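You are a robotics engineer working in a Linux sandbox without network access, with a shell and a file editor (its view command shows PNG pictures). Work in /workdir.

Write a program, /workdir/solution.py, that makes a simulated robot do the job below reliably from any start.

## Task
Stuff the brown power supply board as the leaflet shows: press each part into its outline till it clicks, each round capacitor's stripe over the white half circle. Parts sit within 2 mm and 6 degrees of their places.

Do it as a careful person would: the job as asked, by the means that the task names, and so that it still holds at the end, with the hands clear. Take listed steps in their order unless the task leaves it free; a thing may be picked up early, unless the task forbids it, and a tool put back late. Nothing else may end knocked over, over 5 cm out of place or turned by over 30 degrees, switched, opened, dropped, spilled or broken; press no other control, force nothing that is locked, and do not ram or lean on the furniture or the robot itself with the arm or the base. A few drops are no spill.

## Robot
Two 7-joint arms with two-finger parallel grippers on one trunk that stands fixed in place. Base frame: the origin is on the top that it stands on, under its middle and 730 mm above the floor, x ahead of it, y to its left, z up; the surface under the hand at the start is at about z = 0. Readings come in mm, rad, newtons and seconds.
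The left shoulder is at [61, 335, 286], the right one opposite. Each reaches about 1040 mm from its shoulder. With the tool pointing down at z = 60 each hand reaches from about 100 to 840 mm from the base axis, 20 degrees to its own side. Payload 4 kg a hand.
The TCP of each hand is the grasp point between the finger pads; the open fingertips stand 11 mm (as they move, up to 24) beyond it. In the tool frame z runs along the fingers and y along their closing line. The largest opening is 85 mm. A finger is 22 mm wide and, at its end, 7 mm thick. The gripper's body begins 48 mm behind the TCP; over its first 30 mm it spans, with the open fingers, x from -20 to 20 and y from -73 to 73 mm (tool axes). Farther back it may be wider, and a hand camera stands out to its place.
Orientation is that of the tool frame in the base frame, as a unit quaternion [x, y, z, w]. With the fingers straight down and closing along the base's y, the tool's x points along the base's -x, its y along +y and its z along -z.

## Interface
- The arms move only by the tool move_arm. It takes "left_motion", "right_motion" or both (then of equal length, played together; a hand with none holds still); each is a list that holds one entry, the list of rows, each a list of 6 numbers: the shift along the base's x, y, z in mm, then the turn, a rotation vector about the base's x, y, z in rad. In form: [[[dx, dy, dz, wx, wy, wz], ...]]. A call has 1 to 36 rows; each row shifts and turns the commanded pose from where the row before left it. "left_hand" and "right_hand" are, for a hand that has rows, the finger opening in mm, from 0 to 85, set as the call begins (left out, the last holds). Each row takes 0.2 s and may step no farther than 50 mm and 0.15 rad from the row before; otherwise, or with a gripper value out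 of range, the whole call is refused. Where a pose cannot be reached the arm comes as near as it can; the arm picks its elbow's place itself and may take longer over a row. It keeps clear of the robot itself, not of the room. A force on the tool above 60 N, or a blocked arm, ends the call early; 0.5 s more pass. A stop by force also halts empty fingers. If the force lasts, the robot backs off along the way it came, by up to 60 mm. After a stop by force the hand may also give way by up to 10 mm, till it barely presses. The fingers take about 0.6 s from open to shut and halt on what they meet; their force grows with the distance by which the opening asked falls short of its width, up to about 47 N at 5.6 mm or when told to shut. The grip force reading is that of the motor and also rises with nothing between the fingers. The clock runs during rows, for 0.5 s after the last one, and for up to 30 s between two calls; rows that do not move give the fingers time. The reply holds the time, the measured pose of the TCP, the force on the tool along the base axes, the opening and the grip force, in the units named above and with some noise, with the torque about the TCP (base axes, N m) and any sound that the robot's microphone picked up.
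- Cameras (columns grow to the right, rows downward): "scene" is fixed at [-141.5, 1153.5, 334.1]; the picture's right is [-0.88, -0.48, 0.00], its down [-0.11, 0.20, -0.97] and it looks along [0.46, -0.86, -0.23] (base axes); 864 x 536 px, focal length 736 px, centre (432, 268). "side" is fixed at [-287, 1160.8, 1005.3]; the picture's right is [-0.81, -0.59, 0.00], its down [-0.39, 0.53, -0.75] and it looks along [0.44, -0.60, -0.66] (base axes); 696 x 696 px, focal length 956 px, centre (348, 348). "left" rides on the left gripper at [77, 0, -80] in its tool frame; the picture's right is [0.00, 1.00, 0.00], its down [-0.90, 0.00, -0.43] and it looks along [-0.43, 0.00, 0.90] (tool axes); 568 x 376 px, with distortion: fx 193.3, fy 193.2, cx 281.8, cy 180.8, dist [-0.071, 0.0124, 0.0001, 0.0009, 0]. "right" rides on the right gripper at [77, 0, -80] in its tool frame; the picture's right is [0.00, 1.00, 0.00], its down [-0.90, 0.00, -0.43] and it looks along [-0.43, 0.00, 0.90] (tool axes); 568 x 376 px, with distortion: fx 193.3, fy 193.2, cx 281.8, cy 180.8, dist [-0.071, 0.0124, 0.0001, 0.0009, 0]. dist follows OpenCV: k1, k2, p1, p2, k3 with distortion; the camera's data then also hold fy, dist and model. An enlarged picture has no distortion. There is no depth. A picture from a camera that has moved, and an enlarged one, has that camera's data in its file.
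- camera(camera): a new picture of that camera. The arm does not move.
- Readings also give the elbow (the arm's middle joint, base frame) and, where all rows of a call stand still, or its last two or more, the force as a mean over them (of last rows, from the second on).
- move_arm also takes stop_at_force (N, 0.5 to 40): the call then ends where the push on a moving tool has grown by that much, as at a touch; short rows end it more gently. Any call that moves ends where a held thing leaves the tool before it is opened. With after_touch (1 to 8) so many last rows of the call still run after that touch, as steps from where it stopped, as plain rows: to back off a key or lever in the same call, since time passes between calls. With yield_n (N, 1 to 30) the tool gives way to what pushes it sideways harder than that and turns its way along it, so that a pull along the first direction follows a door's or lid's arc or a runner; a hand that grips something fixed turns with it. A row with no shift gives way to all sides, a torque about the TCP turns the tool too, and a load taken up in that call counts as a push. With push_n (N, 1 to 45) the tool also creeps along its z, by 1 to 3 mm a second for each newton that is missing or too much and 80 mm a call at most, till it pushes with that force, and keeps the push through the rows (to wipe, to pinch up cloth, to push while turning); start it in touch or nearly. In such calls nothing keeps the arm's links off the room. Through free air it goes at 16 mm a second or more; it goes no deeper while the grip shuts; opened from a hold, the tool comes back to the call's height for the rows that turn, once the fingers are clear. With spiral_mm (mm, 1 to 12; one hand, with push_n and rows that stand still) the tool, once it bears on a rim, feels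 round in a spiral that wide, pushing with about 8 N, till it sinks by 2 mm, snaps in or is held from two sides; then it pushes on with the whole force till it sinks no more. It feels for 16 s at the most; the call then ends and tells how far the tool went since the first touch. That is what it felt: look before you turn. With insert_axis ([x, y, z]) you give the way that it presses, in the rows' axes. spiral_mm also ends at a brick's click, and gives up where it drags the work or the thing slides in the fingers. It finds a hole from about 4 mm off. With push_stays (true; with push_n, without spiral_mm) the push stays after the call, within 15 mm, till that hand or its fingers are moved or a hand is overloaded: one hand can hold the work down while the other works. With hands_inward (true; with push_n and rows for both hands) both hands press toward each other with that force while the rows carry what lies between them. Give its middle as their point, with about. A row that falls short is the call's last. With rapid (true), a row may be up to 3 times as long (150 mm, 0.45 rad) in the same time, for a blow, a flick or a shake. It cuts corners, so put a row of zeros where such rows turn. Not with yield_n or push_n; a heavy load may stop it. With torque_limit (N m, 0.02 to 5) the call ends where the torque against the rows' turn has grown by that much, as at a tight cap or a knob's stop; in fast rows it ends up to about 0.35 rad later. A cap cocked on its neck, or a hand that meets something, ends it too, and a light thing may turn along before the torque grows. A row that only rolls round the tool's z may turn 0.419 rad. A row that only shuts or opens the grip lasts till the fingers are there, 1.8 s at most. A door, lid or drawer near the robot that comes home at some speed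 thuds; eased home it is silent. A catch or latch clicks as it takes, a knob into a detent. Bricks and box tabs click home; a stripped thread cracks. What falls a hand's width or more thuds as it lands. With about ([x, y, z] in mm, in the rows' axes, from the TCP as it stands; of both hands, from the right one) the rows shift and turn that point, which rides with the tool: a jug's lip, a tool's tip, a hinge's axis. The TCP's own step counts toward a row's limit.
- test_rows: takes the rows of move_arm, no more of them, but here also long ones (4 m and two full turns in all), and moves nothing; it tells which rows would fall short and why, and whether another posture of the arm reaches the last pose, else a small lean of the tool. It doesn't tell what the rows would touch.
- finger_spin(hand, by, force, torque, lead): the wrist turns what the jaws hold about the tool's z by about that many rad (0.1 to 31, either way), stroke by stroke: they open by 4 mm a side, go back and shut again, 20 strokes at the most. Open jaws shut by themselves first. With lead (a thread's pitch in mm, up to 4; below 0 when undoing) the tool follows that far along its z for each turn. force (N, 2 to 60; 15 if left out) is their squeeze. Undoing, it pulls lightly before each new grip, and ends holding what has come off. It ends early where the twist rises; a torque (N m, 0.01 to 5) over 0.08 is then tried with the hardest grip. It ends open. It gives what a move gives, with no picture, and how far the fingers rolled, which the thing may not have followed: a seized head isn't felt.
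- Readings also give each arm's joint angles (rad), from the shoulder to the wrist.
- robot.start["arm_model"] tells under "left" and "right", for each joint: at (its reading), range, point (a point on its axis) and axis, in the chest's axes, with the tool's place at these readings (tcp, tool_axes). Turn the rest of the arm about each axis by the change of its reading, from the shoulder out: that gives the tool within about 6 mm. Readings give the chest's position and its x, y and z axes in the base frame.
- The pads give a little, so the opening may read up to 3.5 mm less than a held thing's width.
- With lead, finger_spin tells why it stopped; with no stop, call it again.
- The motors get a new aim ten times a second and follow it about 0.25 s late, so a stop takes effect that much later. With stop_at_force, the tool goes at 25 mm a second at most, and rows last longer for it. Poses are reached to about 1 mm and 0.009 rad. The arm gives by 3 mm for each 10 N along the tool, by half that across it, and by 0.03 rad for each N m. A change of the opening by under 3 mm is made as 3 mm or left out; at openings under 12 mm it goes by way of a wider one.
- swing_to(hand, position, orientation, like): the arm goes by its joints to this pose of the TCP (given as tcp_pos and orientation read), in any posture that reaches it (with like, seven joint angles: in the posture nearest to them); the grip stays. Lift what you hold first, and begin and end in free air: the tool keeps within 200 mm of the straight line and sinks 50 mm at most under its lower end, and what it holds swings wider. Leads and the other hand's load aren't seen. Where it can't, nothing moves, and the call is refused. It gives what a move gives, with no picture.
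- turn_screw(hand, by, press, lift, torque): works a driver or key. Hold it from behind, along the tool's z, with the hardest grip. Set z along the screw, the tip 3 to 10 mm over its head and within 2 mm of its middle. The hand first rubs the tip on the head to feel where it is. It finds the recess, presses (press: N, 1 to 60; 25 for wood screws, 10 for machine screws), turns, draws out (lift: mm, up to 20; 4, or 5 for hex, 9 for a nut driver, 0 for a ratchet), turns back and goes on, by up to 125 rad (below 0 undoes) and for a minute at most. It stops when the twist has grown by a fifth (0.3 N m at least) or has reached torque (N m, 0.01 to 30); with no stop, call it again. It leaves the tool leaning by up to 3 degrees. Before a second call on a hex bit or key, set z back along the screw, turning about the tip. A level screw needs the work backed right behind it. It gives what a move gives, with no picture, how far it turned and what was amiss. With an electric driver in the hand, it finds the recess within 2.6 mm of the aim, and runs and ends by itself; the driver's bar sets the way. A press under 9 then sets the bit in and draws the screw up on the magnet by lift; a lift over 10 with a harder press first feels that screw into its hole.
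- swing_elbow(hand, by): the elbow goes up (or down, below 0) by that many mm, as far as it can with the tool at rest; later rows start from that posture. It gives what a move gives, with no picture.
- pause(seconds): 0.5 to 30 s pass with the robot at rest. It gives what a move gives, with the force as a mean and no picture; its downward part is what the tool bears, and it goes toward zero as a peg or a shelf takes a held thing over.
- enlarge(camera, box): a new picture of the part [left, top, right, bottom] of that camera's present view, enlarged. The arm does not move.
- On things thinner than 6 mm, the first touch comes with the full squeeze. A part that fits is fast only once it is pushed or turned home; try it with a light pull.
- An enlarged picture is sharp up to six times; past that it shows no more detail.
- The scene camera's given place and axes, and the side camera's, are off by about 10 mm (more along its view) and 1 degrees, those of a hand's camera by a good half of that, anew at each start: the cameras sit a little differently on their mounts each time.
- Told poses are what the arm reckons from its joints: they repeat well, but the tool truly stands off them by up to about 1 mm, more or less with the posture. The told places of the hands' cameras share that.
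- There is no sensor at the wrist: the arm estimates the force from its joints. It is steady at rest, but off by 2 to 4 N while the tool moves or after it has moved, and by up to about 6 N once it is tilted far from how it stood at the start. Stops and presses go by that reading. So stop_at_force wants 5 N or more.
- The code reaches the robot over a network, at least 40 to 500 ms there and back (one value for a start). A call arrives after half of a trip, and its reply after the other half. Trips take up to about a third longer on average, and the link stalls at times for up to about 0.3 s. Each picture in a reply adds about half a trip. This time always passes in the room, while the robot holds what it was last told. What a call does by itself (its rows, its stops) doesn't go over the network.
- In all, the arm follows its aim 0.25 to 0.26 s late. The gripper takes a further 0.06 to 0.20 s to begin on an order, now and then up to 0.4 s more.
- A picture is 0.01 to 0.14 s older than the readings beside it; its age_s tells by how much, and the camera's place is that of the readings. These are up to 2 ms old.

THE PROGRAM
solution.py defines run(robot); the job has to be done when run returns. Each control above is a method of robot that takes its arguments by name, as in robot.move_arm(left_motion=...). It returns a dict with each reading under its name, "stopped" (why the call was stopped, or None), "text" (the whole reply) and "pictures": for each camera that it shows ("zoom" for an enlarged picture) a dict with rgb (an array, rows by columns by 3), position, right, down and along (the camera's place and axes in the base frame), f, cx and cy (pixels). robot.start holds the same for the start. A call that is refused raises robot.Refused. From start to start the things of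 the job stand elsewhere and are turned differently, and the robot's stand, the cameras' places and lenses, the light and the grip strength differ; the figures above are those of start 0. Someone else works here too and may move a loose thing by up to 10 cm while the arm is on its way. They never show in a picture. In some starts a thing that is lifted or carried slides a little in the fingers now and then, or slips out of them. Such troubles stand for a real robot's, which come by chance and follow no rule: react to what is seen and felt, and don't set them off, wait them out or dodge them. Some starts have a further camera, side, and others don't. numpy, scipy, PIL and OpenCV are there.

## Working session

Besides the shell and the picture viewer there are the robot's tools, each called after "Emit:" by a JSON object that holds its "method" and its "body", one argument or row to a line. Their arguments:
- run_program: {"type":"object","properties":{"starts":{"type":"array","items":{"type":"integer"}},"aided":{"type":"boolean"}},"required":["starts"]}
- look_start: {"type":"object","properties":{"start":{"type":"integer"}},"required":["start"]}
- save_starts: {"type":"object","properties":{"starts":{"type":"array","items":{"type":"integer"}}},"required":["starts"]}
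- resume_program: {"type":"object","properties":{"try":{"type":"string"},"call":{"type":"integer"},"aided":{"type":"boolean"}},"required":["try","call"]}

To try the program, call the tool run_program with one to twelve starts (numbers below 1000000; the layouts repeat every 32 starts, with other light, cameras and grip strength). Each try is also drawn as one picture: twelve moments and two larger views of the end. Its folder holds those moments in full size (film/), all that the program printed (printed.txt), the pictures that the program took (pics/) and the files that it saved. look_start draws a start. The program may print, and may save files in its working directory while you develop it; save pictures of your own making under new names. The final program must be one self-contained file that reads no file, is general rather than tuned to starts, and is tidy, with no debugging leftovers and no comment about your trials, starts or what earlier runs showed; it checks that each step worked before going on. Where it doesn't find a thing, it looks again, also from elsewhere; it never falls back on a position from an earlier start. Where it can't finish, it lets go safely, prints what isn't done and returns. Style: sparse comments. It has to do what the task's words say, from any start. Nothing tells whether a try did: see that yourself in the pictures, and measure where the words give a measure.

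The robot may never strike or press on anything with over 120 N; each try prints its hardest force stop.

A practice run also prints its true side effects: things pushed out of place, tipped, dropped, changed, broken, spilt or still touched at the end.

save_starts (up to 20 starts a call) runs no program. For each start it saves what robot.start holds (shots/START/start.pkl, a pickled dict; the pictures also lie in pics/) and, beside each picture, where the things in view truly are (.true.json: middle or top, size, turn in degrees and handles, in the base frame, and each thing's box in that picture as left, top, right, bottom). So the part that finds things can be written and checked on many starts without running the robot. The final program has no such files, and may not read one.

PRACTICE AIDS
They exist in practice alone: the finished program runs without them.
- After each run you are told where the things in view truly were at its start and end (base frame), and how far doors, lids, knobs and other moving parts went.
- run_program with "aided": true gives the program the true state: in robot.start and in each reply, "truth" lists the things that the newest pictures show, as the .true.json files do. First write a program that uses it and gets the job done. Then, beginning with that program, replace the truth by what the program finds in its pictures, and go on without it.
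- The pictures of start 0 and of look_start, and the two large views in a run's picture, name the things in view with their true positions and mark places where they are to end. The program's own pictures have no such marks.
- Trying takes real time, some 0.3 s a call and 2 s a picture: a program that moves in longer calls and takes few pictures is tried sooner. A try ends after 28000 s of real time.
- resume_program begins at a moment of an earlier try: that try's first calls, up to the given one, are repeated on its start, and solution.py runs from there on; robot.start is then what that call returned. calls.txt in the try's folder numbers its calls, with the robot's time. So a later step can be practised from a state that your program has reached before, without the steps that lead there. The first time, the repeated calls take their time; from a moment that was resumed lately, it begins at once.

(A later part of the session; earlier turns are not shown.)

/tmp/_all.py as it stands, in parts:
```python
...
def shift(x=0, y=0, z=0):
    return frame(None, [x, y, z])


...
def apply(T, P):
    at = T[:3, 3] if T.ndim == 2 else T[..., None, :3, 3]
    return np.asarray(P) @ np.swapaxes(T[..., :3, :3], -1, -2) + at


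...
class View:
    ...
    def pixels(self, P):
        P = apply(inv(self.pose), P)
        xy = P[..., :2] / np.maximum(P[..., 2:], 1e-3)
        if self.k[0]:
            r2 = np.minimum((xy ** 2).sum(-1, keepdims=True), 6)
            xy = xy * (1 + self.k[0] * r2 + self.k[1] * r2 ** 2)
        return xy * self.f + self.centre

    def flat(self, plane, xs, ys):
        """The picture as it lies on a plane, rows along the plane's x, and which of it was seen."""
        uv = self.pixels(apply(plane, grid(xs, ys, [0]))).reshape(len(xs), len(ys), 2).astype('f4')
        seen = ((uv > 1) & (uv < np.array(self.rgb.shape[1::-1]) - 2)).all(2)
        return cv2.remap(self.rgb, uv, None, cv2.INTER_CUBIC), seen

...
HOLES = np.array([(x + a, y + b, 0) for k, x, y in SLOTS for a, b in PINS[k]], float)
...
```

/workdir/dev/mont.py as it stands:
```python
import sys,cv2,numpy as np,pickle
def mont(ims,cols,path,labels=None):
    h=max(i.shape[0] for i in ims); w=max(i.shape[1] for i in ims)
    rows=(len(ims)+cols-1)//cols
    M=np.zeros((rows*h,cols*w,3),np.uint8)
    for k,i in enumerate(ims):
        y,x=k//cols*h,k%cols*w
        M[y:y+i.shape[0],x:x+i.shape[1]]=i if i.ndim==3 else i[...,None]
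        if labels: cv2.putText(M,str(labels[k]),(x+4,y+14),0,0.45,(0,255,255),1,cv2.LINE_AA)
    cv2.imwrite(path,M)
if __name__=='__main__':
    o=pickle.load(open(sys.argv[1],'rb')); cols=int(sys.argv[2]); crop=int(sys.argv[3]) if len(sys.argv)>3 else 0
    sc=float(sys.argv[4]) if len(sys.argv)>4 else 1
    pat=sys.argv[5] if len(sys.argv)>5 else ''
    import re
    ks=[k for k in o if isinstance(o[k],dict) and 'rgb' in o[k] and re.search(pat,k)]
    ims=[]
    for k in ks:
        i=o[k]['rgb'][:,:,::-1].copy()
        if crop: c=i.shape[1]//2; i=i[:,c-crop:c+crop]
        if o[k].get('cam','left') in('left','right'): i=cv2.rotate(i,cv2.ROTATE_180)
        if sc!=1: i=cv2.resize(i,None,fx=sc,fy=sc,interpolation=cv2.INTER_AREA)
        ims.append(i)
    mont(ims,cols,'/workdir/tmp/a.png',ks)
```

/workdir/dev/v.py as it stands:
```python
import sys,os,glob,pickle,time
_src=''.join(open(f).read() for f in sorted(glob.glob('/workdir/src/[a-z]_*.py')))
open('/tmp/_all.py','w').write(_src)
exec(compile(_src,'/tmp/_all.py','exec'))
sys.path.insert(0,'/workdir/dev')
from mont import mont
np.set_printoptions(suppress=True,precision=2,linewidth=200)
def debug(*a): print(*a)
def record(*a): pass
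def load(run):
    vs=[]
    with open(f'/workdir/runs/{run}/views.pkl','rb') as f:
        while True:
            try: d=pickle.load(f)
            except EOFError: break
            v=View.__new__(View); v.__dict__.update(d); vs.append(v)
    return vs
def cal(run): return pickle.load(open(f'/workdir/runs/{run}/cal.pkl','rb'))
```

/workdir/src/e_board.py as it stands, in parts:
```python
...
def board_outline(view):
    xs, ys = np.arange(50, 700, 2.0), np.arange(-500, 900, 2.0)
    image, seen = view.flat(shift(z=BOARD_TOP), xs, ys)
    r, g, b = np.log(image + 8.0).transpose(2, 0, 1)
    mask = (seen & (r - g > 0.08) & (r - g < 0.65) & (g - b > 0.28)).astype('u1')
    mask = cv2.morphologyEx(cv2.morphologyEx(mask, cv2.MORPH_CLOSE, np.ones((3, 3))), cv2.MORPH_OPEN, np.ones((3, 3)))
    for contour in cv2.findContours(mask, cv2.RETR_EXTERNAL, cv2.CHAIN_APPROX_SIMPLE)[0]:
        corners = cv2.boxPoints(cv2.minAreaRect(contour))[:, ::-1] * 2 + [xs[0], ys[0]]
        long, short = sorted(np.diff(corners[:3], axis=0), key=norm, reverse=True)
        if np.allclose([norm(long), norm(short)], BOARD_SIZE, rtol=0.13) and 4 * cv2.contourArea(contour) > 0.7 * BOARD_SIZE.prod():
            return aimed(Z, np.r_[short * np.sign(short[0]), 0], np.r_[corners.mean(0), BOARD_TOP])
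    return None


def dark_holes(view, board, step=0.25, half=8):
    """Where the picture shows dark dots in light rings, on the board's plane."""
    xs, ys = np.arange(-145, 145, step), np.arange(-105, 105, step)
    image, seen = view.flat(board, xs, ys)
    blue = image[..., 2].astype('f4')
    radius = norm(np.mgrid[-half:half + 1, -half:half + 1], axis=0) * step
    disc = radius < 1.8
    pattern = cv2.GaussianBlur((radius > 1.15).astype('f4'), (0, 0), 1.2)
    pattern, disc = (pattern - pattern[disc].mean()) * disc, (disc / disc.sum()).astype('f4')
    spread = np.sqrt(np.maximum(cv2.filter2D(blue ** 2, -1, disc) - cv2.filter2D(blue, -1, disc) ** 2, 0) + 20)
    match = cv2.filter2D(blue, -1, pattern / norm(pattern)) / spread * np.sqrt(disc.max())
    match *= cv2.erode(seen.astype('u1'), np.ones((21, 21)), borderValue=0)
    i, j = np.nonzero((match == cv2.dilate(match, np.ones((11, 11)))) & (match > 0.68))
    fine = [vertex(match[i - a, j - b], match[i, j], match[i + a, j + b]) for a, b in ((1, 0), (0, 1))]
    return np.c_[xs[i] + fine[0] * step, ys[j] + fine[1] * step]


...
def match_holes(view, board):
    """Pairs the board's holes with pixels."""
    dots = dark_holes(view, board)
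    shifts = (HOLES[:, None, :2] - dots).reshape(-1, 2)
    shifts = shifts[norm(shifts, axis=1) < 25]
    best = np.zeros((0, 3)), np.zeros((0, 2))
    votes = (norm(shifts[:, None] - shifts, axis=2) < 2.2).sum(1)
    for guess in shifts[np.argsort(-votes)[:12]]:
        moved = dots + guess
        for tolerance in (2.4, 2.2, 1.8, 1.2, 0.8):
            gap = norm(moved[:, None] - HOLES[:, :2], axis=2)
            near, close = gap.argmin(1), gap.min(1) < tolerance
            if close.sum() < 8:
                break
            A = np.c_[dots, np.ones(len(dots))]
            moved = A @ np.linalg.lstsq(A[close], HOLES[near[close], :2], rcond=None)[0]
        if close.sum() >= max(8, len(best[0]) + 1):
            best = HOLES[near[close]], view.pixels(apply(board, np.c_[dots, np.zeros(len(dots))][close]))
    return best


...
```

Emit:
{"method": "run_program", "body": {
  "starts": [1,2,3,4,5,6,7,8,9,10],
  "aided": true
}}

```text
start 1: the program ran to its end; ended at 143 s after 106 calls; force stops 0; side effects: none; picture: runs/014_start1/film.png
truly, at the start (base frame, mm): short white header middle [255.0, 102.0, 5.0], turned 56.0 degrees; long cream header middle [178.0, 575.0, 5.0], turned 140.0 degrees; blue relay middle [489.0, 661.0, 8.0], turned 18.0 degrees; yellow block capacitor middle [94.0, -16.0, 6.0], turned -31.0 degrees; yellow block capacitor middle [173.0, 382.0, 6.0], turned -105.0 degrees; red dipped capacitor middle [429.0, 268.0, 6.0], turned -5.0 degrees; red dipped capacitor middle [573.0, 545.0, 6.0], turned -170.0 degrees; black round capacitor middle [172.0, 227.0, 6.0], turned 39.0 degrees; black round capacitor middle [427.0, 55.0, 6.0], turned 152.0 degrees; green round capacitor middle [451.0, 428.0, 8.0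], turned 108.0 degrees; green round capacitor middle [188.0, 514.0, 8.0], turned 61.0 degrees; green round capacitor middle [534.0, -124.0, 8.0], turned 158.0 degrees; copper line choke middle [475.0, 400.0, 9.0], turned -76.0 degrees; copper line choke middle [438.0, 169.0, 9.0], turned 61.0 degrees; small teal transformer middle [518.0, -62.0, 10.0], turned 72.0 degrees; large yellow transformer middle [362.0, -175.0, 17.0], turned -111.0 degrees
truly, at the end (base frame, mm): short white header middle [255.0, 102.0, 5.0], turned 56.0 degrees; long cream header middle [178.0, 575.0, 5.0], turned 140.0 degrees; blue relay middle [489.0, 661.0, 8.0], turned 18.0 degrees; yellow block capacitor middle [94.0, -16.0, 6.0], turned -31.0 degrees; yellow block capacitor middle [173.0, 382.0, 6.0], turned -105.0 degrees; red dipped capacitor middle [429.0, 268.0, 6.0], turned -5.0 degrees; red dipped capacitor middle [573.0, 545.0, 6.0], turned -170.0 degrees; black round capacitor middle [172.0, 227.0, 6.0], turned 39.0 degrees; black round capacitor middle [427.0, 55.0, 6.0], turned 152.0 degrees; green round capacitor middle [451.0, 428.0, 8.0], turned 108.0 degrees; green round capacitor middle [188.0, 514.0, 8.0], turned 61.0 degrees; green round capacitor middle [534.0, -124.0, 8.0], turned 158.0 degrees; copper line choke middle [475.0, 400.0, 9.0], turned -76.0 degrees; copper line choke middle [438.0, 169.0, 9.0], turned 61.0 degrees; small teal transformer middle [518.0, -62.0, 10.0], turned 72.0 degrees; large yellow transformer middle [362.0, -175.0, 17.0], turned -111.0 degrees

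start 2: the program crashed; ended at 81 s after 57 calls; force stops 0; side effects: none; picture: runs/014_start2/film.png
truly, at the start (base frame, mm): short white header middle [397.0, -9.0, 5.0], turned 99.0 degrees; long cream header middle [450.0, 329.0, 5.0], turned 4.0 degrees; blue relay middle [195.0, 537.0, 8.0], turned -165.0 degrees; yellow block capacitor middle [135.0, 106.0, 6.0], turned 119.0 degrees; yellow block capacitor middle [394.0, 59.0, 6.0], turned -171.0 degrees; red dipped capacitor middle [379.0, 518.0, 6.0], turned 176.0 degrees; red dipped capacitor middle [431.0, 258.0, 6.0], turned 112.0 degrees; black round capacitor middle [145.0, -289.0, 6.0], turned 133.0 degrees; black round capacitor middle [382.0, -286.0, 6.0], turned 11.0 degrees; green round capacitor middle [464.0, 141.0, 8.0], turned -146.0 degrees; green round capacitor middle [202.0, 273.0, 8.0], turned -123.0 degrees; green round capacitor middle [306.0, -276.0, 8.0], turned -99.0 degrees; copper line choke middle [526.0, 410.0, 9.0], turned 53.0 degrees; copper line choke middle [300.0, 558.0, 9.0], turned 38.0 degrees; small teal transformer middle [551.0, -177.0, 10.0], turned 29.0 degrees; large yellow transformer middle [314.0, 22.0, 17.0], turned 19.0 degrees
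truly, at the end (base frame, mm): short white header middle [397.0, -9.0, 5.0], turned 99.0 degrees; long cream header middle [450.0, 329.0, 5.0], turned 4.0 degrees; blue relay middle [195.0, 537.0, 8.0], turned -165.0 degrees; yellow block capacitor middle [135.0, 106.0, 6.0], turned 119.0 degrees; yellow block capacitor middle [394.0, 59.0, 6.0], turned -171.0 degrees; red dipped capacitor middle [379.0, 518.0, 6.0], turned 176.0 degrees; red dipped capacitor middle [431.0, 258.0, 6.0], turned 112.0 degrees; black round capacitor middle [145.0, -289.0, 6.0], turned 133.0 degrees; black round capacitor middle [382.0, -286.0, 6.0], turned 11.0 degrees; green round capacitor middle [464.0, 141.0, 8.0], turned -146.0 degrees; green round capacitor middle [202.0, 273.0, 8.0], turned -123.0 degrees; green round capacitor middle [306.0, -276.0, 8.0], turned -99.0 degrees; copper line choke middle [526.0, 410.0, 9.0], turned 53.0 degrees; copper line choke middle [300.0, 558.0, 9.0], turned 38.0 degrees; small teal transformer middle [551.0, -177.0, 10.0], turned 29.0 degrees; large yellow transformer middle [314.0, 22.0, 17.0], turned 19.0 degrees
Traceback (most recent call last):
  File "solution.py", line 633, in run
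    board = calibrate(rig, board)
  File "solution.py", line 591, in calibrate
    raise Trouble(f'the {hand} camera does not make out the holes of the board')
<run_path>.Trouble: the left camera does not make out the holes of the board

start 3: the program crashed; ended at 34 s after 17 calls; force stops 0; side effects: none; picture: runs/014_start3/film.png
truly, at the start (base frame, mm): short white header middle [157.0, 107.0, 5.0], turned 45.0 degrees; long cream header middle [414.0, 637.0, 5.0], turned 15.0 degrees; blue relay middle [153.0, 577.0, 8.0], turned -131.0 degrees; yellow block capacitor middle [420.0, -176.0, 6.0], turned 59.0 degrees; yellow block capacitor middle [427.0, 273.0, 6.0], turned -77.0 degrees; red dipped capacitor middle [115.0, 406.0, 6.0], turned 130.0 degrees; red dipped capacitor middle [193.0, 282.0, 6.0], turned -157.0 degrees; black round capacitor middle [398.0, 133.0, 6.0], turned 42.0 degrees; black round capacitor middle [226.0, 118.0, 6.0], turned 146.0 degrees; green round capacitor middle [346.0, 660.0, 8.0], turned -97.0 degrees; green round capacitor middle [164.0, 377.0, 8.0], turned -139.0 degrees; green round capacitor middle [477.0, -180.0, 8.0], turned -137.0 degrees; copper line choke middle [524.0, 579.0, 9.0], turned -20.0 degrees; copper line choke middle [465.0, 413.0, 9.0], turned -33.0 degrees; small teal transformer middle [427.0, 56.0, 10.0], turned 115.0 degrees; large yellow transformer middle [95.0, 198.0, 17.0], turned -174.0 degrees
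truly, at the end (base frame, mm): short white header middle [157.0, 107.0, 5.0], turned 45.0 degrees; long cream header middle [414.0, 637.0, 5.0], turned 15.0 degrees; blue relay middle [153.0, 577.0, 8.0], turned -131.0 degrees; yellow block capacitor middle [420.0, -176.0, 6.0], turned 59.0 degrees; yellow block capacitor middle [427.0, 273.0, 6.0], turned -77.0 degrees; red dipped capacitor middle [115.0, 406.0, 6.0], turned 130.0 degrees; red dipped capacitor middle [193.0, 282.0, 6.0], turned -157.0 degrees; black round capacitor middle [398.0, 133.0, 6.0], turned 42.0 degrees; black round capacitor middle [226.0, 118.0, 6.0], turned 146.0 degrees; green round capacitor middle [346.0, 660.0, 8.0], turned -97.0 degrees; green round capacitor middle [164.0, 377.0, 8.0], turned -139.0 degrees; green round capacitor middle [477.0, -180.0, 8.0], turned -137.0 degrees; copper line choke middle [524.0, 579.0, 9.0], turned -20.0 degrees; copper line choke middle [465.0, 413.0, 9.0], turned -33.0 degrees; small teal transformer middle [427.0, 56.0, 10.0], turned 115.0 degrees; large yellow transformer middle [95.0, 198.0, 17.0], turned -174.0 degrees
Traceback (most recent call last):
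  File "solution.py", line 630, in run
    board = find_board(rig)
  File "solution.py", line 578, in find_board
    raise Trouble('the board was not found')
<run_path>.Trouble: the board was not found

start 4: the program ran to its end; ended at 120 s after 107 calls; force stops 0; side effects: none; picture: runs/014_start4/film.png
truly, at the start (base frame, mm): short white header middle [284.0, 40.0, 5.0], turned 125.0 degrees; long cream header middle [150.0, 242.0, 5.0], turned -135.0 degrees; blue relay middle [372.0, 579.0, 8.0], turned 7.0 degrees; yellow block capacitor middle [267.0, -22.0, 6.0], turned -41.0 degrees; yellow block capacitor middle [387.0, 172.0, 7.0], turned -91.0 degrees; red dipped capacitor middle [285.0, 628.0, 6.0], turned 107.0 degrees; red dipped capacitor middle [415.0, 642.0, 6.0], turned -171.0 degrees; black round capacitor middle [121.0, -120.0, 6.0], turned -141.0 degrees; black round capacitor middle [335.0, 111.0, 6.0], turned -35.0 degrees; green round capacitor middle [457.0, 554.0, 8.0], turned -134.0 degrees; green round capacitor middle [98.0, 205.0, 8.0], turned -82.0 degrees; green round capacitor middle [401.0, -213.0, 8.0], turned -89.0 degrees; copper line choke middle [315.0, 403.0, 14.0], turned 0.0 degrees; copper line choke middle [420.0, 239.0, 9.0], turned -6.0 degrees; small teal transformer middle [115.0, -44.0, 10.0], turned -83.0 degrees; large yellow transformer middle [595.0, -117.0, 17.0], turned -160.0 degrees
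truly, at the end (base frame, mm): short white header middle [284.0, 40.0, 5.0], turned 125.0 degrees; long cream header middle [150.0, 242.0, 5.0], turned -135.0 degrees; blue relay middle [372.0, 579.0, 8.0], turned 7.0 degrees; yellow block capacitor middle [267.0, -22.0, 6.0], turned -41.0 degrees; yellow block capacitor middle [387.0, 172.0, 7.0], turned -91.0 degrees; red dipped capacitor middle [285.0, 628.0, 6.0], turned 107.0 degrees; red dipped capacitor middle [415.0, 642.0, 6.0], turned -171.0 degrees; black round capacitor middle [121.0, -120.0, 6.0], turned -141.0 degrees; black round capacitor middle [335.0, 111.0, 6.0], turned -35.0 degrees; green round capacitor middle [457.0, 554.0, 8.0], turned -134.0 degrees; green round capacitor middle [98.0, 205.0, 8.0], turned -82.0 degrees; green round capacitor middle [401.0, -213.0, 8.0], turned -89.0 degrees; copper line choke middle [315.0, 403.0, 14.0], turned 0.0 degrees; copper line choke middle [420.0, 239.0, 9.0], turned -6.0 degrees; small teal transformer middle [115.0, -44.0, 10.0], turned -83.0 degrees; large yellow transformer middle [595.0, -117.0, 17.0], turned -160.0 degrees

start 5: the program ran to its end; ended at 111 s after 108 calls; force stops 0; side effects: none; picture: runs/014_start5/film.png
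truly, at the start (base frame, mm): short white header middle [98.0, 129.0, 5.0], turned 178.0 degrees; long cream header middle [259.0, 769.0, 5.0], turned 7.0 degrees; blue relay middle [431.0, 476.0, 8.0], turned -66.0 degrees; yellow block capacitor middle [464.0, 359.0, 6.0], turned 171.0 degrees; yellow block capacitor middle [594.0, 595.0, 6.0], turned -67.0 degrees; red dipped capacitor middle [575.0, 652.0, 6.0], turned -102.0 degrees; red dipped capacitor middle [114.0, 495.0, 6.0], turned -2.0 degrees; black round capacitor middle [417.0, 260.0, 6.0], turned -106.0 degrees; black round capacitor middle [159.0, 369.0, 6.0], turned 130.0 degrees; green round capacitor middle [369.0, 741.0, 8.0], turned -97.0 degrees; green round capacitor middle [148.0, 557.0, 8.0], turned 85.0 degrees; green round capacitor middle [420.0, -52.0, 12.0], turned -127.0 degrees; copper line choke middle [520.0, 731.0, 9.0], turned -123.0 degrees; copper line choke middle [475.0, 307.0, 9.0], turned -82.0 degrees; small teal transformer middle [182.0, 315.0, 10.0], turned -18.0 degrees; large yellow transformer middle [313.0, 188.0, 17.0], turned 157.0 degrees
truly, at the end (base frame, mm): short white header middle [98.0, 129.0, 5.0], turned 178.0 degrees; long cream header middle [259.0, 769.0, 5.0], turned 7.0 degrees; blue relay middle [431.0, 476.0, 8.0], turned -66.0 degrees; yellow block capacitor middle [464.0, 359.0, 6.0], turned 171.0 degrees; yellow block capacitor middle [594.0, 595.0, 6.0], turned -67.0 degrees; red dipped capacitor middle [575.0, 652.0, 6.0], turned -102.0 degrees; red dipped capacitor middle [114.0, 495.0, 6.0], turned -2.0 degrees; black round capacitor middle [417.0, 260.0, 6.0], turned -106.0 degrees; black round capacitor middle [159.0, 369.0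, 6.0], turned 130.0 degrees; green round capacitor middle [369.0, 741.0, 8.0], turned -97.0 degrees; green round capacitor middle [148.0, 557.0, 8.0], turned 85.0 degrees; green round capacitor middle [420.0, -52.0, 12.0], turned -127.0 degrees; copper line choke middle [520.0, 731.0, 9.0], turned -123.0 degrees; copper line choke middle [475.0, 307.0, 9.0], turned -82.0 degrees; small teal transformer middle [182.0, 315.0, 10.0], turned -18.0 degrees; large yellow transformer middle [313.0, 188.0, 17.0], turned 157.0 degrees

start 6: the program ran to its end; ended at 118 s after 113 calls; force stops 0; side effects: none; picture: runs/014_start6/film.png
truly, at the start (base frame, mm): short white header middle [482.0, -28.0, 5.0], turned -101.0 degrees; long cream header middle [185.0, 310.0, 5.0], turned -89.0 degrees; blue relay middle [450.0, 517.0, 8.0], turned 148.0 degrees; yellow block capacitor middle [221.0, 20.0, 6.0], turned 153.0 degrees; yellow block capacitor middle [385.0, 438.0, 23.0], turned 71.0 degrees; red dipped capacitor middle [472.0, 184.0, 6.0], turned 156.0 degrees; red dipped capacitor middle [286.0, 57.0, 6.0], turned 163.0 degrees; black round capacitor middle [141.0, 36.0, 6.0], turned -161.0 degrees; black round capacitor middle [114.0, -86.0, 6.0], turned 159.0 degrees; green round capacitor middle [195.0, 104.0, 8.0], turned 122.0 degrees; green round capacitor middle [154.0, 366.0, 8.0], turned -99.0 degrees; green round capacitor middle [509.0, -246.0, 8.0], turned -69.0 degrees; copper line choke middle [436.0, 266.0, 9.0], turned -145.0 degrees; copper line choke middle [531.0, 455.0, 9.0], turned -113.0 degrees; small teal transformer middle [477.0, -78.0, 10.0], turned 59.0 degrees; large yellow transformer middle [152.0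, -239.0, 17.0], turned -10.0 degrees
truly, at the end (base frame, mm): short white header middle [482.0, -28.0, 5.0], turned -101.0 degrees; long cream header middle [185.0, 310.0, 5.0], turned -89.0 degrees; blue relay middle [450.0, 517.0, 8.0], turned 148.0 degrees; yellow block capacitor middle [221.0, 20.0, 6.0], turned 153.0 degrees; yellow block capacitor middle [385.0, 438.0, 23.0], turned 71.0 degrees; red dipped capacitor middle [472.0, 184.0, 6.0], turned 156.0 degrees; red dipped capacitor middle [286.0, 57.0, 6.0], turned 163.0 degrees; black round capacitor middle [141.0, 36.0, 6.0], turned -161.0 degrees; black round capacitor middle [114.0, -86.0, 6.0], turned 159.0 degrees; green round capacitor middle [195.0, 104.0, 8.0], turned 122.0 degrees; green round capacitor middle [154.0, 366.0, 8.0], turned -99.0 degrees; green round capacitor middle [509.0, -246.0, 8.0], turned -69.0 degrees; copper line choke middle [436.0, 266.0, 9.0], turned -145.0 degrees; copper line choke middle [531.0, 455.0, 9.0], turned -113.0 degrees; small teal transformer middle [477.0, -78.0, 10.0], turned 59.0 degrees; large yellow transformer middle [152.0, -239.0, 17.0], turned -10.0 degrees

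start 7: the program ran to its end; ended at 129 s after 107 calls; force stops 0; side effects: none; picture: runs/014_start7/film.png
truly, at the start (base frame, mm): short white header middle [83.0, -3.0, 5.0], turned 93.0 degrees; long cream header middle [123.0, 645.0, 5.0], turned -170.0 degrees; blue relay middle [451.0, 550.0, 10.0], turned -85.0 degrees; yellow block capacitor middle [342.0, 242.0, 6.0], turned -8.0 degrees; yellow block capacitor middle [94.0, 591.0, 6.0], turned 31.0 degrees; red dipped capacitor middle [412.0, 752.0, 6.0], turned -47.0 degrees; red dipped capacitor middle [489.0, 509.0, 6.0], turned 55.0 degrees; black round capacitor middle [489.0, 177.0, 6.0], turned 44.0 degrees; black round capacitor middle [198.0, 239.0, 6.0], turned 72.0 degrees; green round capacitor middle [504.0, 753.0, 8.0], turned -75.0 degrees; green round capacitor middle [145.0, 582.0, 8.0], turned 23.0 degrees; green round capacitor middle [426.0, 201.0, 8.0], turned 138.0 degrees; copper line choke middle [346.0, 749.0, 9.0], turned -14.0 degrees; copper line choke middle [185.0, 476.0, 9.0], turned 120.0 degrees; small teal transformer middle [340.0, 129.0, 10.0], turned 106.0 degrees; large yellow transformer middle [167.0, 300.0, 17.0], turned 113.0 degrees
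truly, at the end (base frame, mm): short white header middle [83.0, -3.0, 5.0], turned 93.0 degrees; long cream header middle [123.0, 645.0, 5.0], turned -170.0 degrees; blue relay middle [451.0, 550.0, 10.0], turned -85.0 degrees; yellow block capacitor middle [342.0, 242.0, 6.0], turned -8.0 degrees; yellow block capacitor middle [94.0, 591.0, 6.0], turned 31.0 degrees; red dipped capacitor middle [412.0, 752.0, 6.0], turned -47.0 degrees; red dipped capacitor middle [489.0, 509.0, 6.0], turned 55.0 degrees; black round capacitor middle [489.0, 177.0, 6.0], turned 44.0 degrees; black round capacitor middle [198.0, 239.0, 6.0], turned 72.0 degrees; green round capacitor middle [504.0, 753.0, 8.0], turned -75.0 degrees; green round capacitor middle [145.0, 582.0, 8.0], turned 23.0 degrees; green round capacitor middle [426.0, 201.0, 8.0], turned 138.0 degrees; copper line choke middle [346.0, 749.0, 9.0], turned -14.0 degrees; copper line choke middle [185.0, 476.0, 9.0], turned 120.0 degrees; small teal transformer middle [340.0, 129.0, 10.0], turned 106.0 degrees; large yellow transformer middle [167.0, 300.0, 17.0], turned 113.0 degrees

start 8: the program ran to its end; ended at 104 s after 108 calls; force stops 0; side effects: none; picture: runs/014_start8/film.png
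truly, at the start (base frame, mm): short white header middle [430.0, 12.0, 7.0], turned 30.0 degrees; long cream header middle [190.0, 307.0, 5.0], turned -77.0 degrees; blue relay middle [201.0, 413.0, 8.0], turned 97.0 degrees; yellow block capacitor middle [146.0, 137.0, 6.0], turned 98.0 degrees; yellow block capacitor middle [587.0, 562.0, 6.0], turned 99.0 degrees; red dipped capacitor middle [542.0, 578.0, 6.0], turned -170.0 degrees; red dipped capacitor middle [474.0, 221.0, 6.0], turned 67.0 degrees; black round capacitor middle [302.0, -176.0, 6.0], turned -131.0 degrees; black round capacitor middle [94.0, 202.0, 6.0], turned -177.0 degrees; green round capacitor middle [417.0, 640.0, 8.0], turned -58.0 degrees; green round capacitor middle [281.0, 625.0, 8.0], turned -45.0 degrees; green round capacitor middle [255.0, 138.0, 8.0], turned 180.0 degrees; copper line choke middle [233.0, 451.0, 14.0], turned -157.0 degrees; copper line choke middle [167.0, 511.0, 9.0], turned 66.0 degrees; small teal transformer middle [199.0, -101.0, 10.0], turned 176.0 degrees; large yellow transformer middle [328.0, 59.0, 17.0], turned -142.0 degrees
truly, at the end (base frame, mm): short white header middle [430.0, 12.0, 7.0], turned 30.0 degrees; long cream header middle [190.0, 307.0, 5.0], turned -77.0 degrees; blue relay middle [201.0, 413.0, 8.0], turned 97.0 degrees; yellow block capacitor middle [146.0, 137.0, 6.0], turned 98.0 degrees; yellow block capacitor middle [587.0, 562.0, 6.0], turned 99.0 degrees; red dipped capacitor middle [542.0, 578.0, 6.0], turned -170.0 degrees; red dipped capacitor middle [474.0, 221.0, 6.0], turned 67.0 degrees; black round capacitor middle [302.0, -176.0, 6.0], turned -131.0 degrees; black round capacitor middle [94.0, 202.0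, 6.0], turned -177.0 degrees; green round capacitor middle [417.0, 640.0, 8.0], turned -58.0 degrees; green round capacitor middle [281.0, 625.0, 8.0], turned -45.0 degrees; green round capacitor middle [255.0, 138.0, 8.0], turned 180.0 degrees; copper line choke middle [233.0, 451.0, 14.0], turned -157.0 degrees; copper line choke middle [167.0, 511.0, 9.0], turned 66.0 degrees; small teal transformer middle [199.0, -101.0, 10.0], turned 176.0 degrees; large yellow transformer middle [328.0, 59.0, 17.0], turned -142.0 degrees

start 9: the program ran to its end; ended at 109 s after 108 calls; force stops 0; side effects: none; picture: runs/014_start9/film.png
truly, at the start (base frame, mm): short white header middle [210.0, -190.0, 5.0], turned -116.0 degrees; long cream header middle [174.0, 439.0, 5.0], turned 103.0 degrees; blue relay middle [362.0, 625.0, 8.0], turned -28.0 degrees; yellow block capacitor middle [177.0, 221.0, 6.0], turned 20.0 degrees; yellow block capacitor middle [153.0, 334.0, 6.0], turned -103.0 degrees; red dipped capacitor middle [469.0, 319.0, 6.0], turned -151.0 degrees; red dipped capacitor middle [76.0, 554.0, 6.0], turned 96.0 degrees; black round capacitor middle [402.0, 160.0, 6.0], turned -34.0 degrees; black round capacitor middle [313.0, 55.0, 6.0], turned -87.0 degrees; green round capacitor middle [472.0, 664.0, 8.0], turned -4.0 degrees; green round capacitor middle [442.0, 651.0, 8.0], turned -88.0 degrees; green round capacitor middle [303.0, 170.0, 8.0], turned -178.0 degrees; copper line choke middle [464.0, 620.0, 13.0], turned 57.0 degrees; copper line choke middle [559.0, 551.0, 9.0], turned 50.0 degrees; small teal transformer middle [525.0, -147.0, 10.0], turned 7.0 degrees; large yellow transformer middle [407.0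, 72.0, 17.0], turned 70.0 degrees
truly, at the end (base frame, mm): short white header middle [210.0, -190.0, 5.0], turned -116.0 degrees; long cream header middle [174.0, 439.0, 5.0], turned 103.0 degrees; blue relay middle [362.0, 625.0, 8.0], turned -28.0 degrees; yellow block capacitor middle [177.0, 221.0, 6.0], turned 20.0 degrees; yellow block capacitor middle [153.0, 334.0, 6.0], turned -103.0 degrees; red dipped capacitor middle [469.0, 319.0, 6.0], turned -151.0 degrees; red dipped capacitor middle [76.0, 554.0, 6.0], turned 96.0 degrees; black round capacitor middle [402.0, 160.0, 6.0], turned -34.0 degrees; black round capacitor middle [313.0, 55.0, 6.0], turned -87.0 degrees; green round capacitor middle [472.0, 664.0, 8.0], turned -4.0 degrees; green round capacitor middle [442.0, 651.0, 8.0], turned -88.0 degrees; green round capacitor middle [303.0, 170.0, 8.0], turned -178.0 degrees; copper line choke middle [464.0, 620.0, 13.0], turned 57.0 degrees; copper line choke middle [559.0, 551.0, 9.0], turned 50.0 degrees; small teal transformer middle [525.0, -147.0, 10.0], turned 7.0 degrees; large yellow transformer middle [407.0, 72.0, 17.0], turned 70.0 degrees

start 10: the program ran to its end; ended at 117 s after 109 calls; force stops 0; side effects: none; picture: runs/014_start10/film.png
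truly, at the start (base frame, mm): short white header middle [179.0, -170.0, 5.0], turned -42.0 degrees; long cream header middle [363.0, 585.0, 5.0], turned 137.0 degrees; blue relay middle [432.0, 553.0, 8.0], turned 7.0 degrees; yellow block capacitor middle [664.0, -218.0, 6.0], turned -97.0 degrees; yellow block capacitor middle [246.0, 561.0, 6.0], turned -161.0 degrees; red dipped capacitor middle [341.0, 515.0, 10.0], turned 171.0 degrees; red dipped capacitor middle [564.0, 412.0, 6.0], turned 13.0 degrees; black round capacitor middle [406.0, -40.0, 6.0], turned 72.0 degrees; black round capacitor middle [365.0, 63.0, 6.0], turned -178.0 degrees; green round capacitor middle [423.0, 258.0, 8.0], turned -1.0 degrees; green round capacitor middle [207.0, 362.0, 8.0], turned 95.0 degrees; green round capacitor middle [417.0, -267.0, 8.0], turned -66.0 degrees; copper line choke middle [177.0, 435.0, 9.0], turned 86.0 degrees; copper line choke middle [191.0, 285.0, 9.0], turned 158.0 degrees; small teal transformer middle [502.0, -121.0, 12.0], turned -90.0 degrees; large yellow transformer middle [460.0, 37.0, 17.0], turned -67.0 degrees
truly, at the end (base frame, mm): short white header middle [179.0, -170.0, 5.0], turned -42.0 degrees; long cream header middle [363.0, 585.0, 5.0], turned 137.0 degrees; blue relay middle [432.0, 553.0, 8.0], turned 7.0 degrees; yellow block capacitor middle [246.0, 561.0, 6.0], turned -161.0 degrees; red dipped capacitor middle [341.0, 515.0, 10.0], turned 171.0 degrees; red dipped capacitor middle [564.0, 412.0, 6.0], turned 13.0 degrees; black round capacitor middle [406.0, -40.0, 6.0], turned 72.0 degrees; black round capacitor middle [365.0, 63.0, 6.0], turned -178.0 degrees; green round capacitor middle [423.0, 258.0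, 8.0], turned -1.0 degrees; green round capacitor middle [207.0, 362.0, 8.0], turned 95.0 degrees; green round capacitor middle [417.0, -267.0, 8.0], turned -66.0 degrees; copper line choke middle [177.0, 435.0, 9.0], turned 86.0 degrees; copper line choke middle [191.0, 285.0, 9.0], turned 158.0 degrees; small teal transformer middle [502.0, -121.0, 12.0], turned -90.0 degrees; large yellow transformer middle [460.0, 37.0, 17.0], turned -67.0 degrees; finned heat sink middle [268.0, -254.0, 11.0], turned -140.0 degrees
```

```bash
cd /workdir; for d in runs/014_*; do echo $d; grep -E "refused|trouble|cpu" $d/log.txt; grep adjust $d/log.txt | tail -1; grep board $d/log.txt | tail -1; done; du -sh runs; df -h . | tail -1
```

```text
runs/014_start1
cpu 6.473440911
adjust [71, 84, 78, 48, 64, 48] rms 0.09084656324605553 [ -9.51  -1.44   6.15  -0.21   0.21   0.18  -1.37  -1.36 -13.81  -0.26   0.21   0.52   0.03   0.    -0.02   0.01  -0.01  -0.61] [0.21 0.04 0.24 0.02 0.03 0.03]
board [321.01 310.    30.28] [-0. -1.  0.] 64.0 5.061516606
runs/014_start10
cpu 6.817717936
adjust [71, 82, 84, 47, 49, 96] rms 0.11541350025185497 [-3.89  0.43  3.78 -0.32  0.68 -0.66  2.55 -5.    8.45 -0.17 -0.1   1.15 -0.05  0.02  0.04  0.01  0.02 -0.26] [0.15 0.18 0.21 0.01 0.01 0.02]
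board [320.78 209.96  30.34] [-0. -1. -0.] 61.0 5.362869744
runs/014_start2
adjust [85] rms 0.09946257928069951 [-11.64   4.02   6.25   0.67   0.84   0.59  -0.    -0.    -0.    -0.     0.    -0.     5.22   4.08   0.03  -0.01   0.    -0.18] [0.   0.   0.02 0.   0.   0.  ]
board [315.  195.   30.3] [ 0. -1.  0.] 7.7
runs/014_start3
runs/014_start4
cpu 6.649340546
adjust [74, 92, 87, 49, 55, 61] rms 0.1003225793175662 [ 2.97 -7.14  0.62  0.8  -0.3  -0.73 -4.85  1.26 12.51  0.23 -0.18  0.17  0.27  0.06 -0.15  0.01 -0.02  0.59] [0.33 0.41 0.21 0.02 0.04 0.02]
board [270.9  259.58  30.15] [ 0. -1.  0.] 58.5 5.2386245350000005
runs/014_start5
cpu 6.260949564
adjust [67, 99, 67, 49, 62, 49] rms 0.08965364032986274 [ 0.04 -1.57  7.53  0.29  0.39 -0.14  0.42 -3.53 -7.56 -0.16 -1.11 -0.48  0.    0.   -0.01  0.02  0.01  0.01] [0.1  0.08 0.17 0.01 0.02 0.01]
board [321.18 410.09  30.29] [ 0. -1. -0.] 57.3 4.861257146
runs/014_start6
cpu 6.610991705
adjust [64, 100, 110, 47, 49, 52] rms 0.09355769907354629 [ -2.38  -1.85  -3.27  -0.65   0.18   1.02   2.98   2.14 -13.95   0.65   0.27   1.46  -0.21   0.09  -0.03  -0.02   0.    -0.35] [0.23 0.15 0.13 0.02 0.02 0.02]
board [321.16 210.16  30.27] [-0. -1. -0.] 63.6 5.191412811
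runs/014_start7
cpu 6.138076441
adjust [42, 86, 65, 52, 63, 45] rms 0.10717065085199211 [-8.54  3.53 10.86 -0.53  0.26 -0.02 -3.87 -1.72 -4.37 -0.42  1.23 -0.19  0.11  0.11 -0.08  0.06 -0.03 -0.18] [0.24 0.33 0.13 0.03 0.03 0.02]
board [321.68 410.13  30.22] [-0. -1. -0.] 66.8 4.712597933
runs/014_start8
cpu 6.827400471
adjust [73, 93, 92, 49, 59, 93] rms 0.0949524251938665 [  9.53   2.11 -10.41  -0.58   0.26  -0.35  -4.44  -0.71   5.21  -0.37  -0.12   0.46   0.05   0.16   0.28   0.03  -0.02  -0.39] [0.26 0.2  0.31 0.03 0.02 0.05]
board [320.97 310.03  30.58] [-0. -1. -0.] 51.7 5.468129889
runs/014_start9
cpu 7.0812479470000005
adjust [71, 87, 84, 52, 62, 100] rms 0.10953867242498151 [ 0.1   2.76  1.19 -0.28 -1.01 -1.74 -0.45 -4.75 -0.81 -0.35 -0.05 -0.06  0.01  0.06 -0.14 -0.01 -0.01  0.84] [0.23 0.12 0.2  0.01 0.03 0.03]
board [320.82 309.56  30.16] [-0. -1.  0.] 54.2 5.672705756
887M	runs
/dev/vda        252G  2.4G   79G   3% /
```

```bash
cd /workdir; python3 - <<'E'
exec(open('dev/v.py').read())
a=load('014_start2'); b=load('014_start3')
S=a[:7]+b[:2]
mont([v.rgb[::-1,::-1,::-1] for v in S],3,'tmp/a.png',[v.tag for v in S])
v=b[0]; im,seen=v.flat(shift(z=30),np.arange(50,700,2.),np.arange(-500,900,2.)); print(im[130:140:3,380:420:8])
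E
```

```text
[[[159 125  76]
  [164 129  84]
  [162 123  73]
  [152 119  78]
  [167 128  77]]

 [[159 123  80]
  [163 124  73]
  [166 127  77]
  [160 124  81]
  [159 123  79]]

 [[136 102  64]
  [165 126  75]
  [164 123  73]
  [158 125  81]
  [160 125  79]]

 [[144 116  82]
  [160 123  74]
  [162 125  76]
  [163 126  78]
  [161 124  80]]]
```

View /workdir/tmp/a.png

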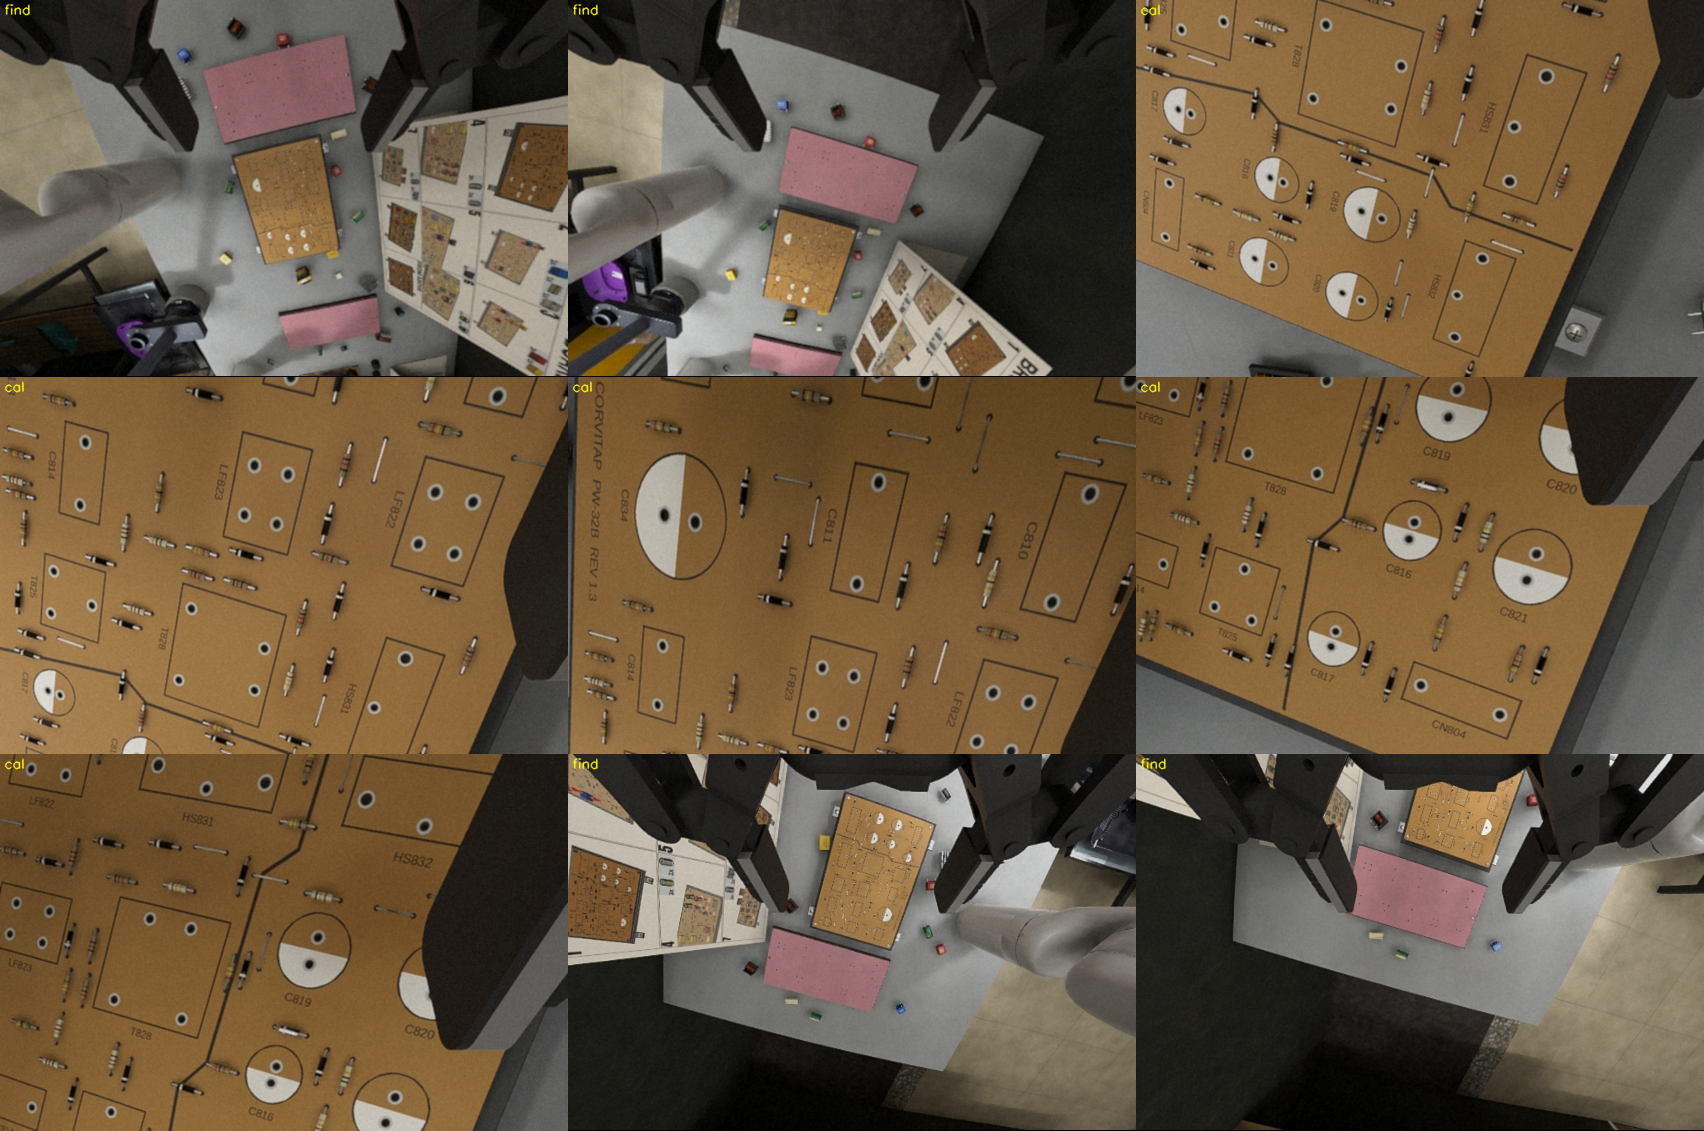

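```bash
cd /workdir; python3 - <<'E'
s=open('src/e_board.py').read()
s=s.replace("cv2.MORPH_CLOSE, np.ones((3, 3))), cv2.MORPH_OPEN, np.ones((3, 3)))","cv2.MORPH_CLOSE, np.ones((3, 3))), cv2.MORPH_OPEN, np.ones((1, 1)))\n    mask = cv2.drawContours(mask, cv2.findContours(mask, cv2.RETR_EXTERNAL, cv2.CHAIN_APPROX_SIMPLE)[0], -1, 1, -1)\n    mask = cv2.morphologyEx(mask, cv2.MORPH_OPEN, cv2.getStructuringElement(cv2.MORPH_ELLIPSE, (29, 29)))")
s=s.replace("mask = cv2.morphologyEx(cv2.morphologyEx(mask, cv2.MORPH_CLOSE, np.ones((3, 3))), cv2.MORPH_OPEN, np.ones((1, 1)))\n","mask = cv2.morphologyEx(mask, cv2.MORPH_CLOSE, np.ones((3, 3)))\n")
s=s.replace("np.arange(-145, 145, step), np.arange(-105, 105, step)","np.arange(-160, 160, step), np.arange(-120, 120, step)").replace("axis=1) < 25]","axis=1) < 45]")
open('src/e_board.py','w').write(s)
exec(open('dev/v.py').read())
for s in range(1,11):
    vs=load(f'014_start{s}'); print(s,[None if b is None else b[:2,3] for b in [board_outline(v) for v in vs if v.tag=='find']])
a=load('014_start2'); B=board_outline(a[1])
for v in a[2:14]:
    h,p=match_holes(v,B); print(len(dark_holes(v,B)),len(h), (v.pixels(apply(B,h))-p).mean(0)/v.f*260 if len(h) else '')
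E
```

```text
1 [array([320., 312.])]
2 [array([318., 210.]), array([315., 201.])]
3 [array([320., 310.]), None, array([321., 314.]), array([332., 308.]), array([334., 297.])]
4 [array([291., 263.])]
5 [array([324., 407.])]
6 [None, None, array([324.32, 214.21])]
7 [array([316., 409.])]
8 [array([316., 310.])]
9 [array([310.32, 311.98])]
10 [array([318., 218.])]
28 0 
23 0 
15 0 
17 0 
24 0 
23 0 
33 0 
25 0 
33 0 
25 0 
20 0 
28 0 
```

```bash
cd /workdir; python3 - <<'E'
exec(open('dev/v.py').read())
a=load('014_start2'); B=board_outline(a[0]); print(B)
ims=[]
for v in a[2:14:2]:
    im,seen=v.flat(B,np.arange(-160,160,.5),np.arange(-120,120,.5)); im=im[...,::-1].copy()
    for p in dark_holes(v,B): cv2.circle(im,(int((p[1]+120)*2),int((p[0]+160)*2)),6,(0,0,255))
    for p in HOLES: cv2.circle(im,(int((p[1]+120)*2),int((p[0]+160)*2)),2,(0,255,0),-1)
    ims.append(im)
mont(ims[:4],4,'tmp/a.png')
E
```

```text
[[  0.    1.    0.  318. ]
 [ -1.    0.    0.  210. ]
 [  0.   -0.    1.   30.3]
 [  0.    0.    0.    1. ]]
```

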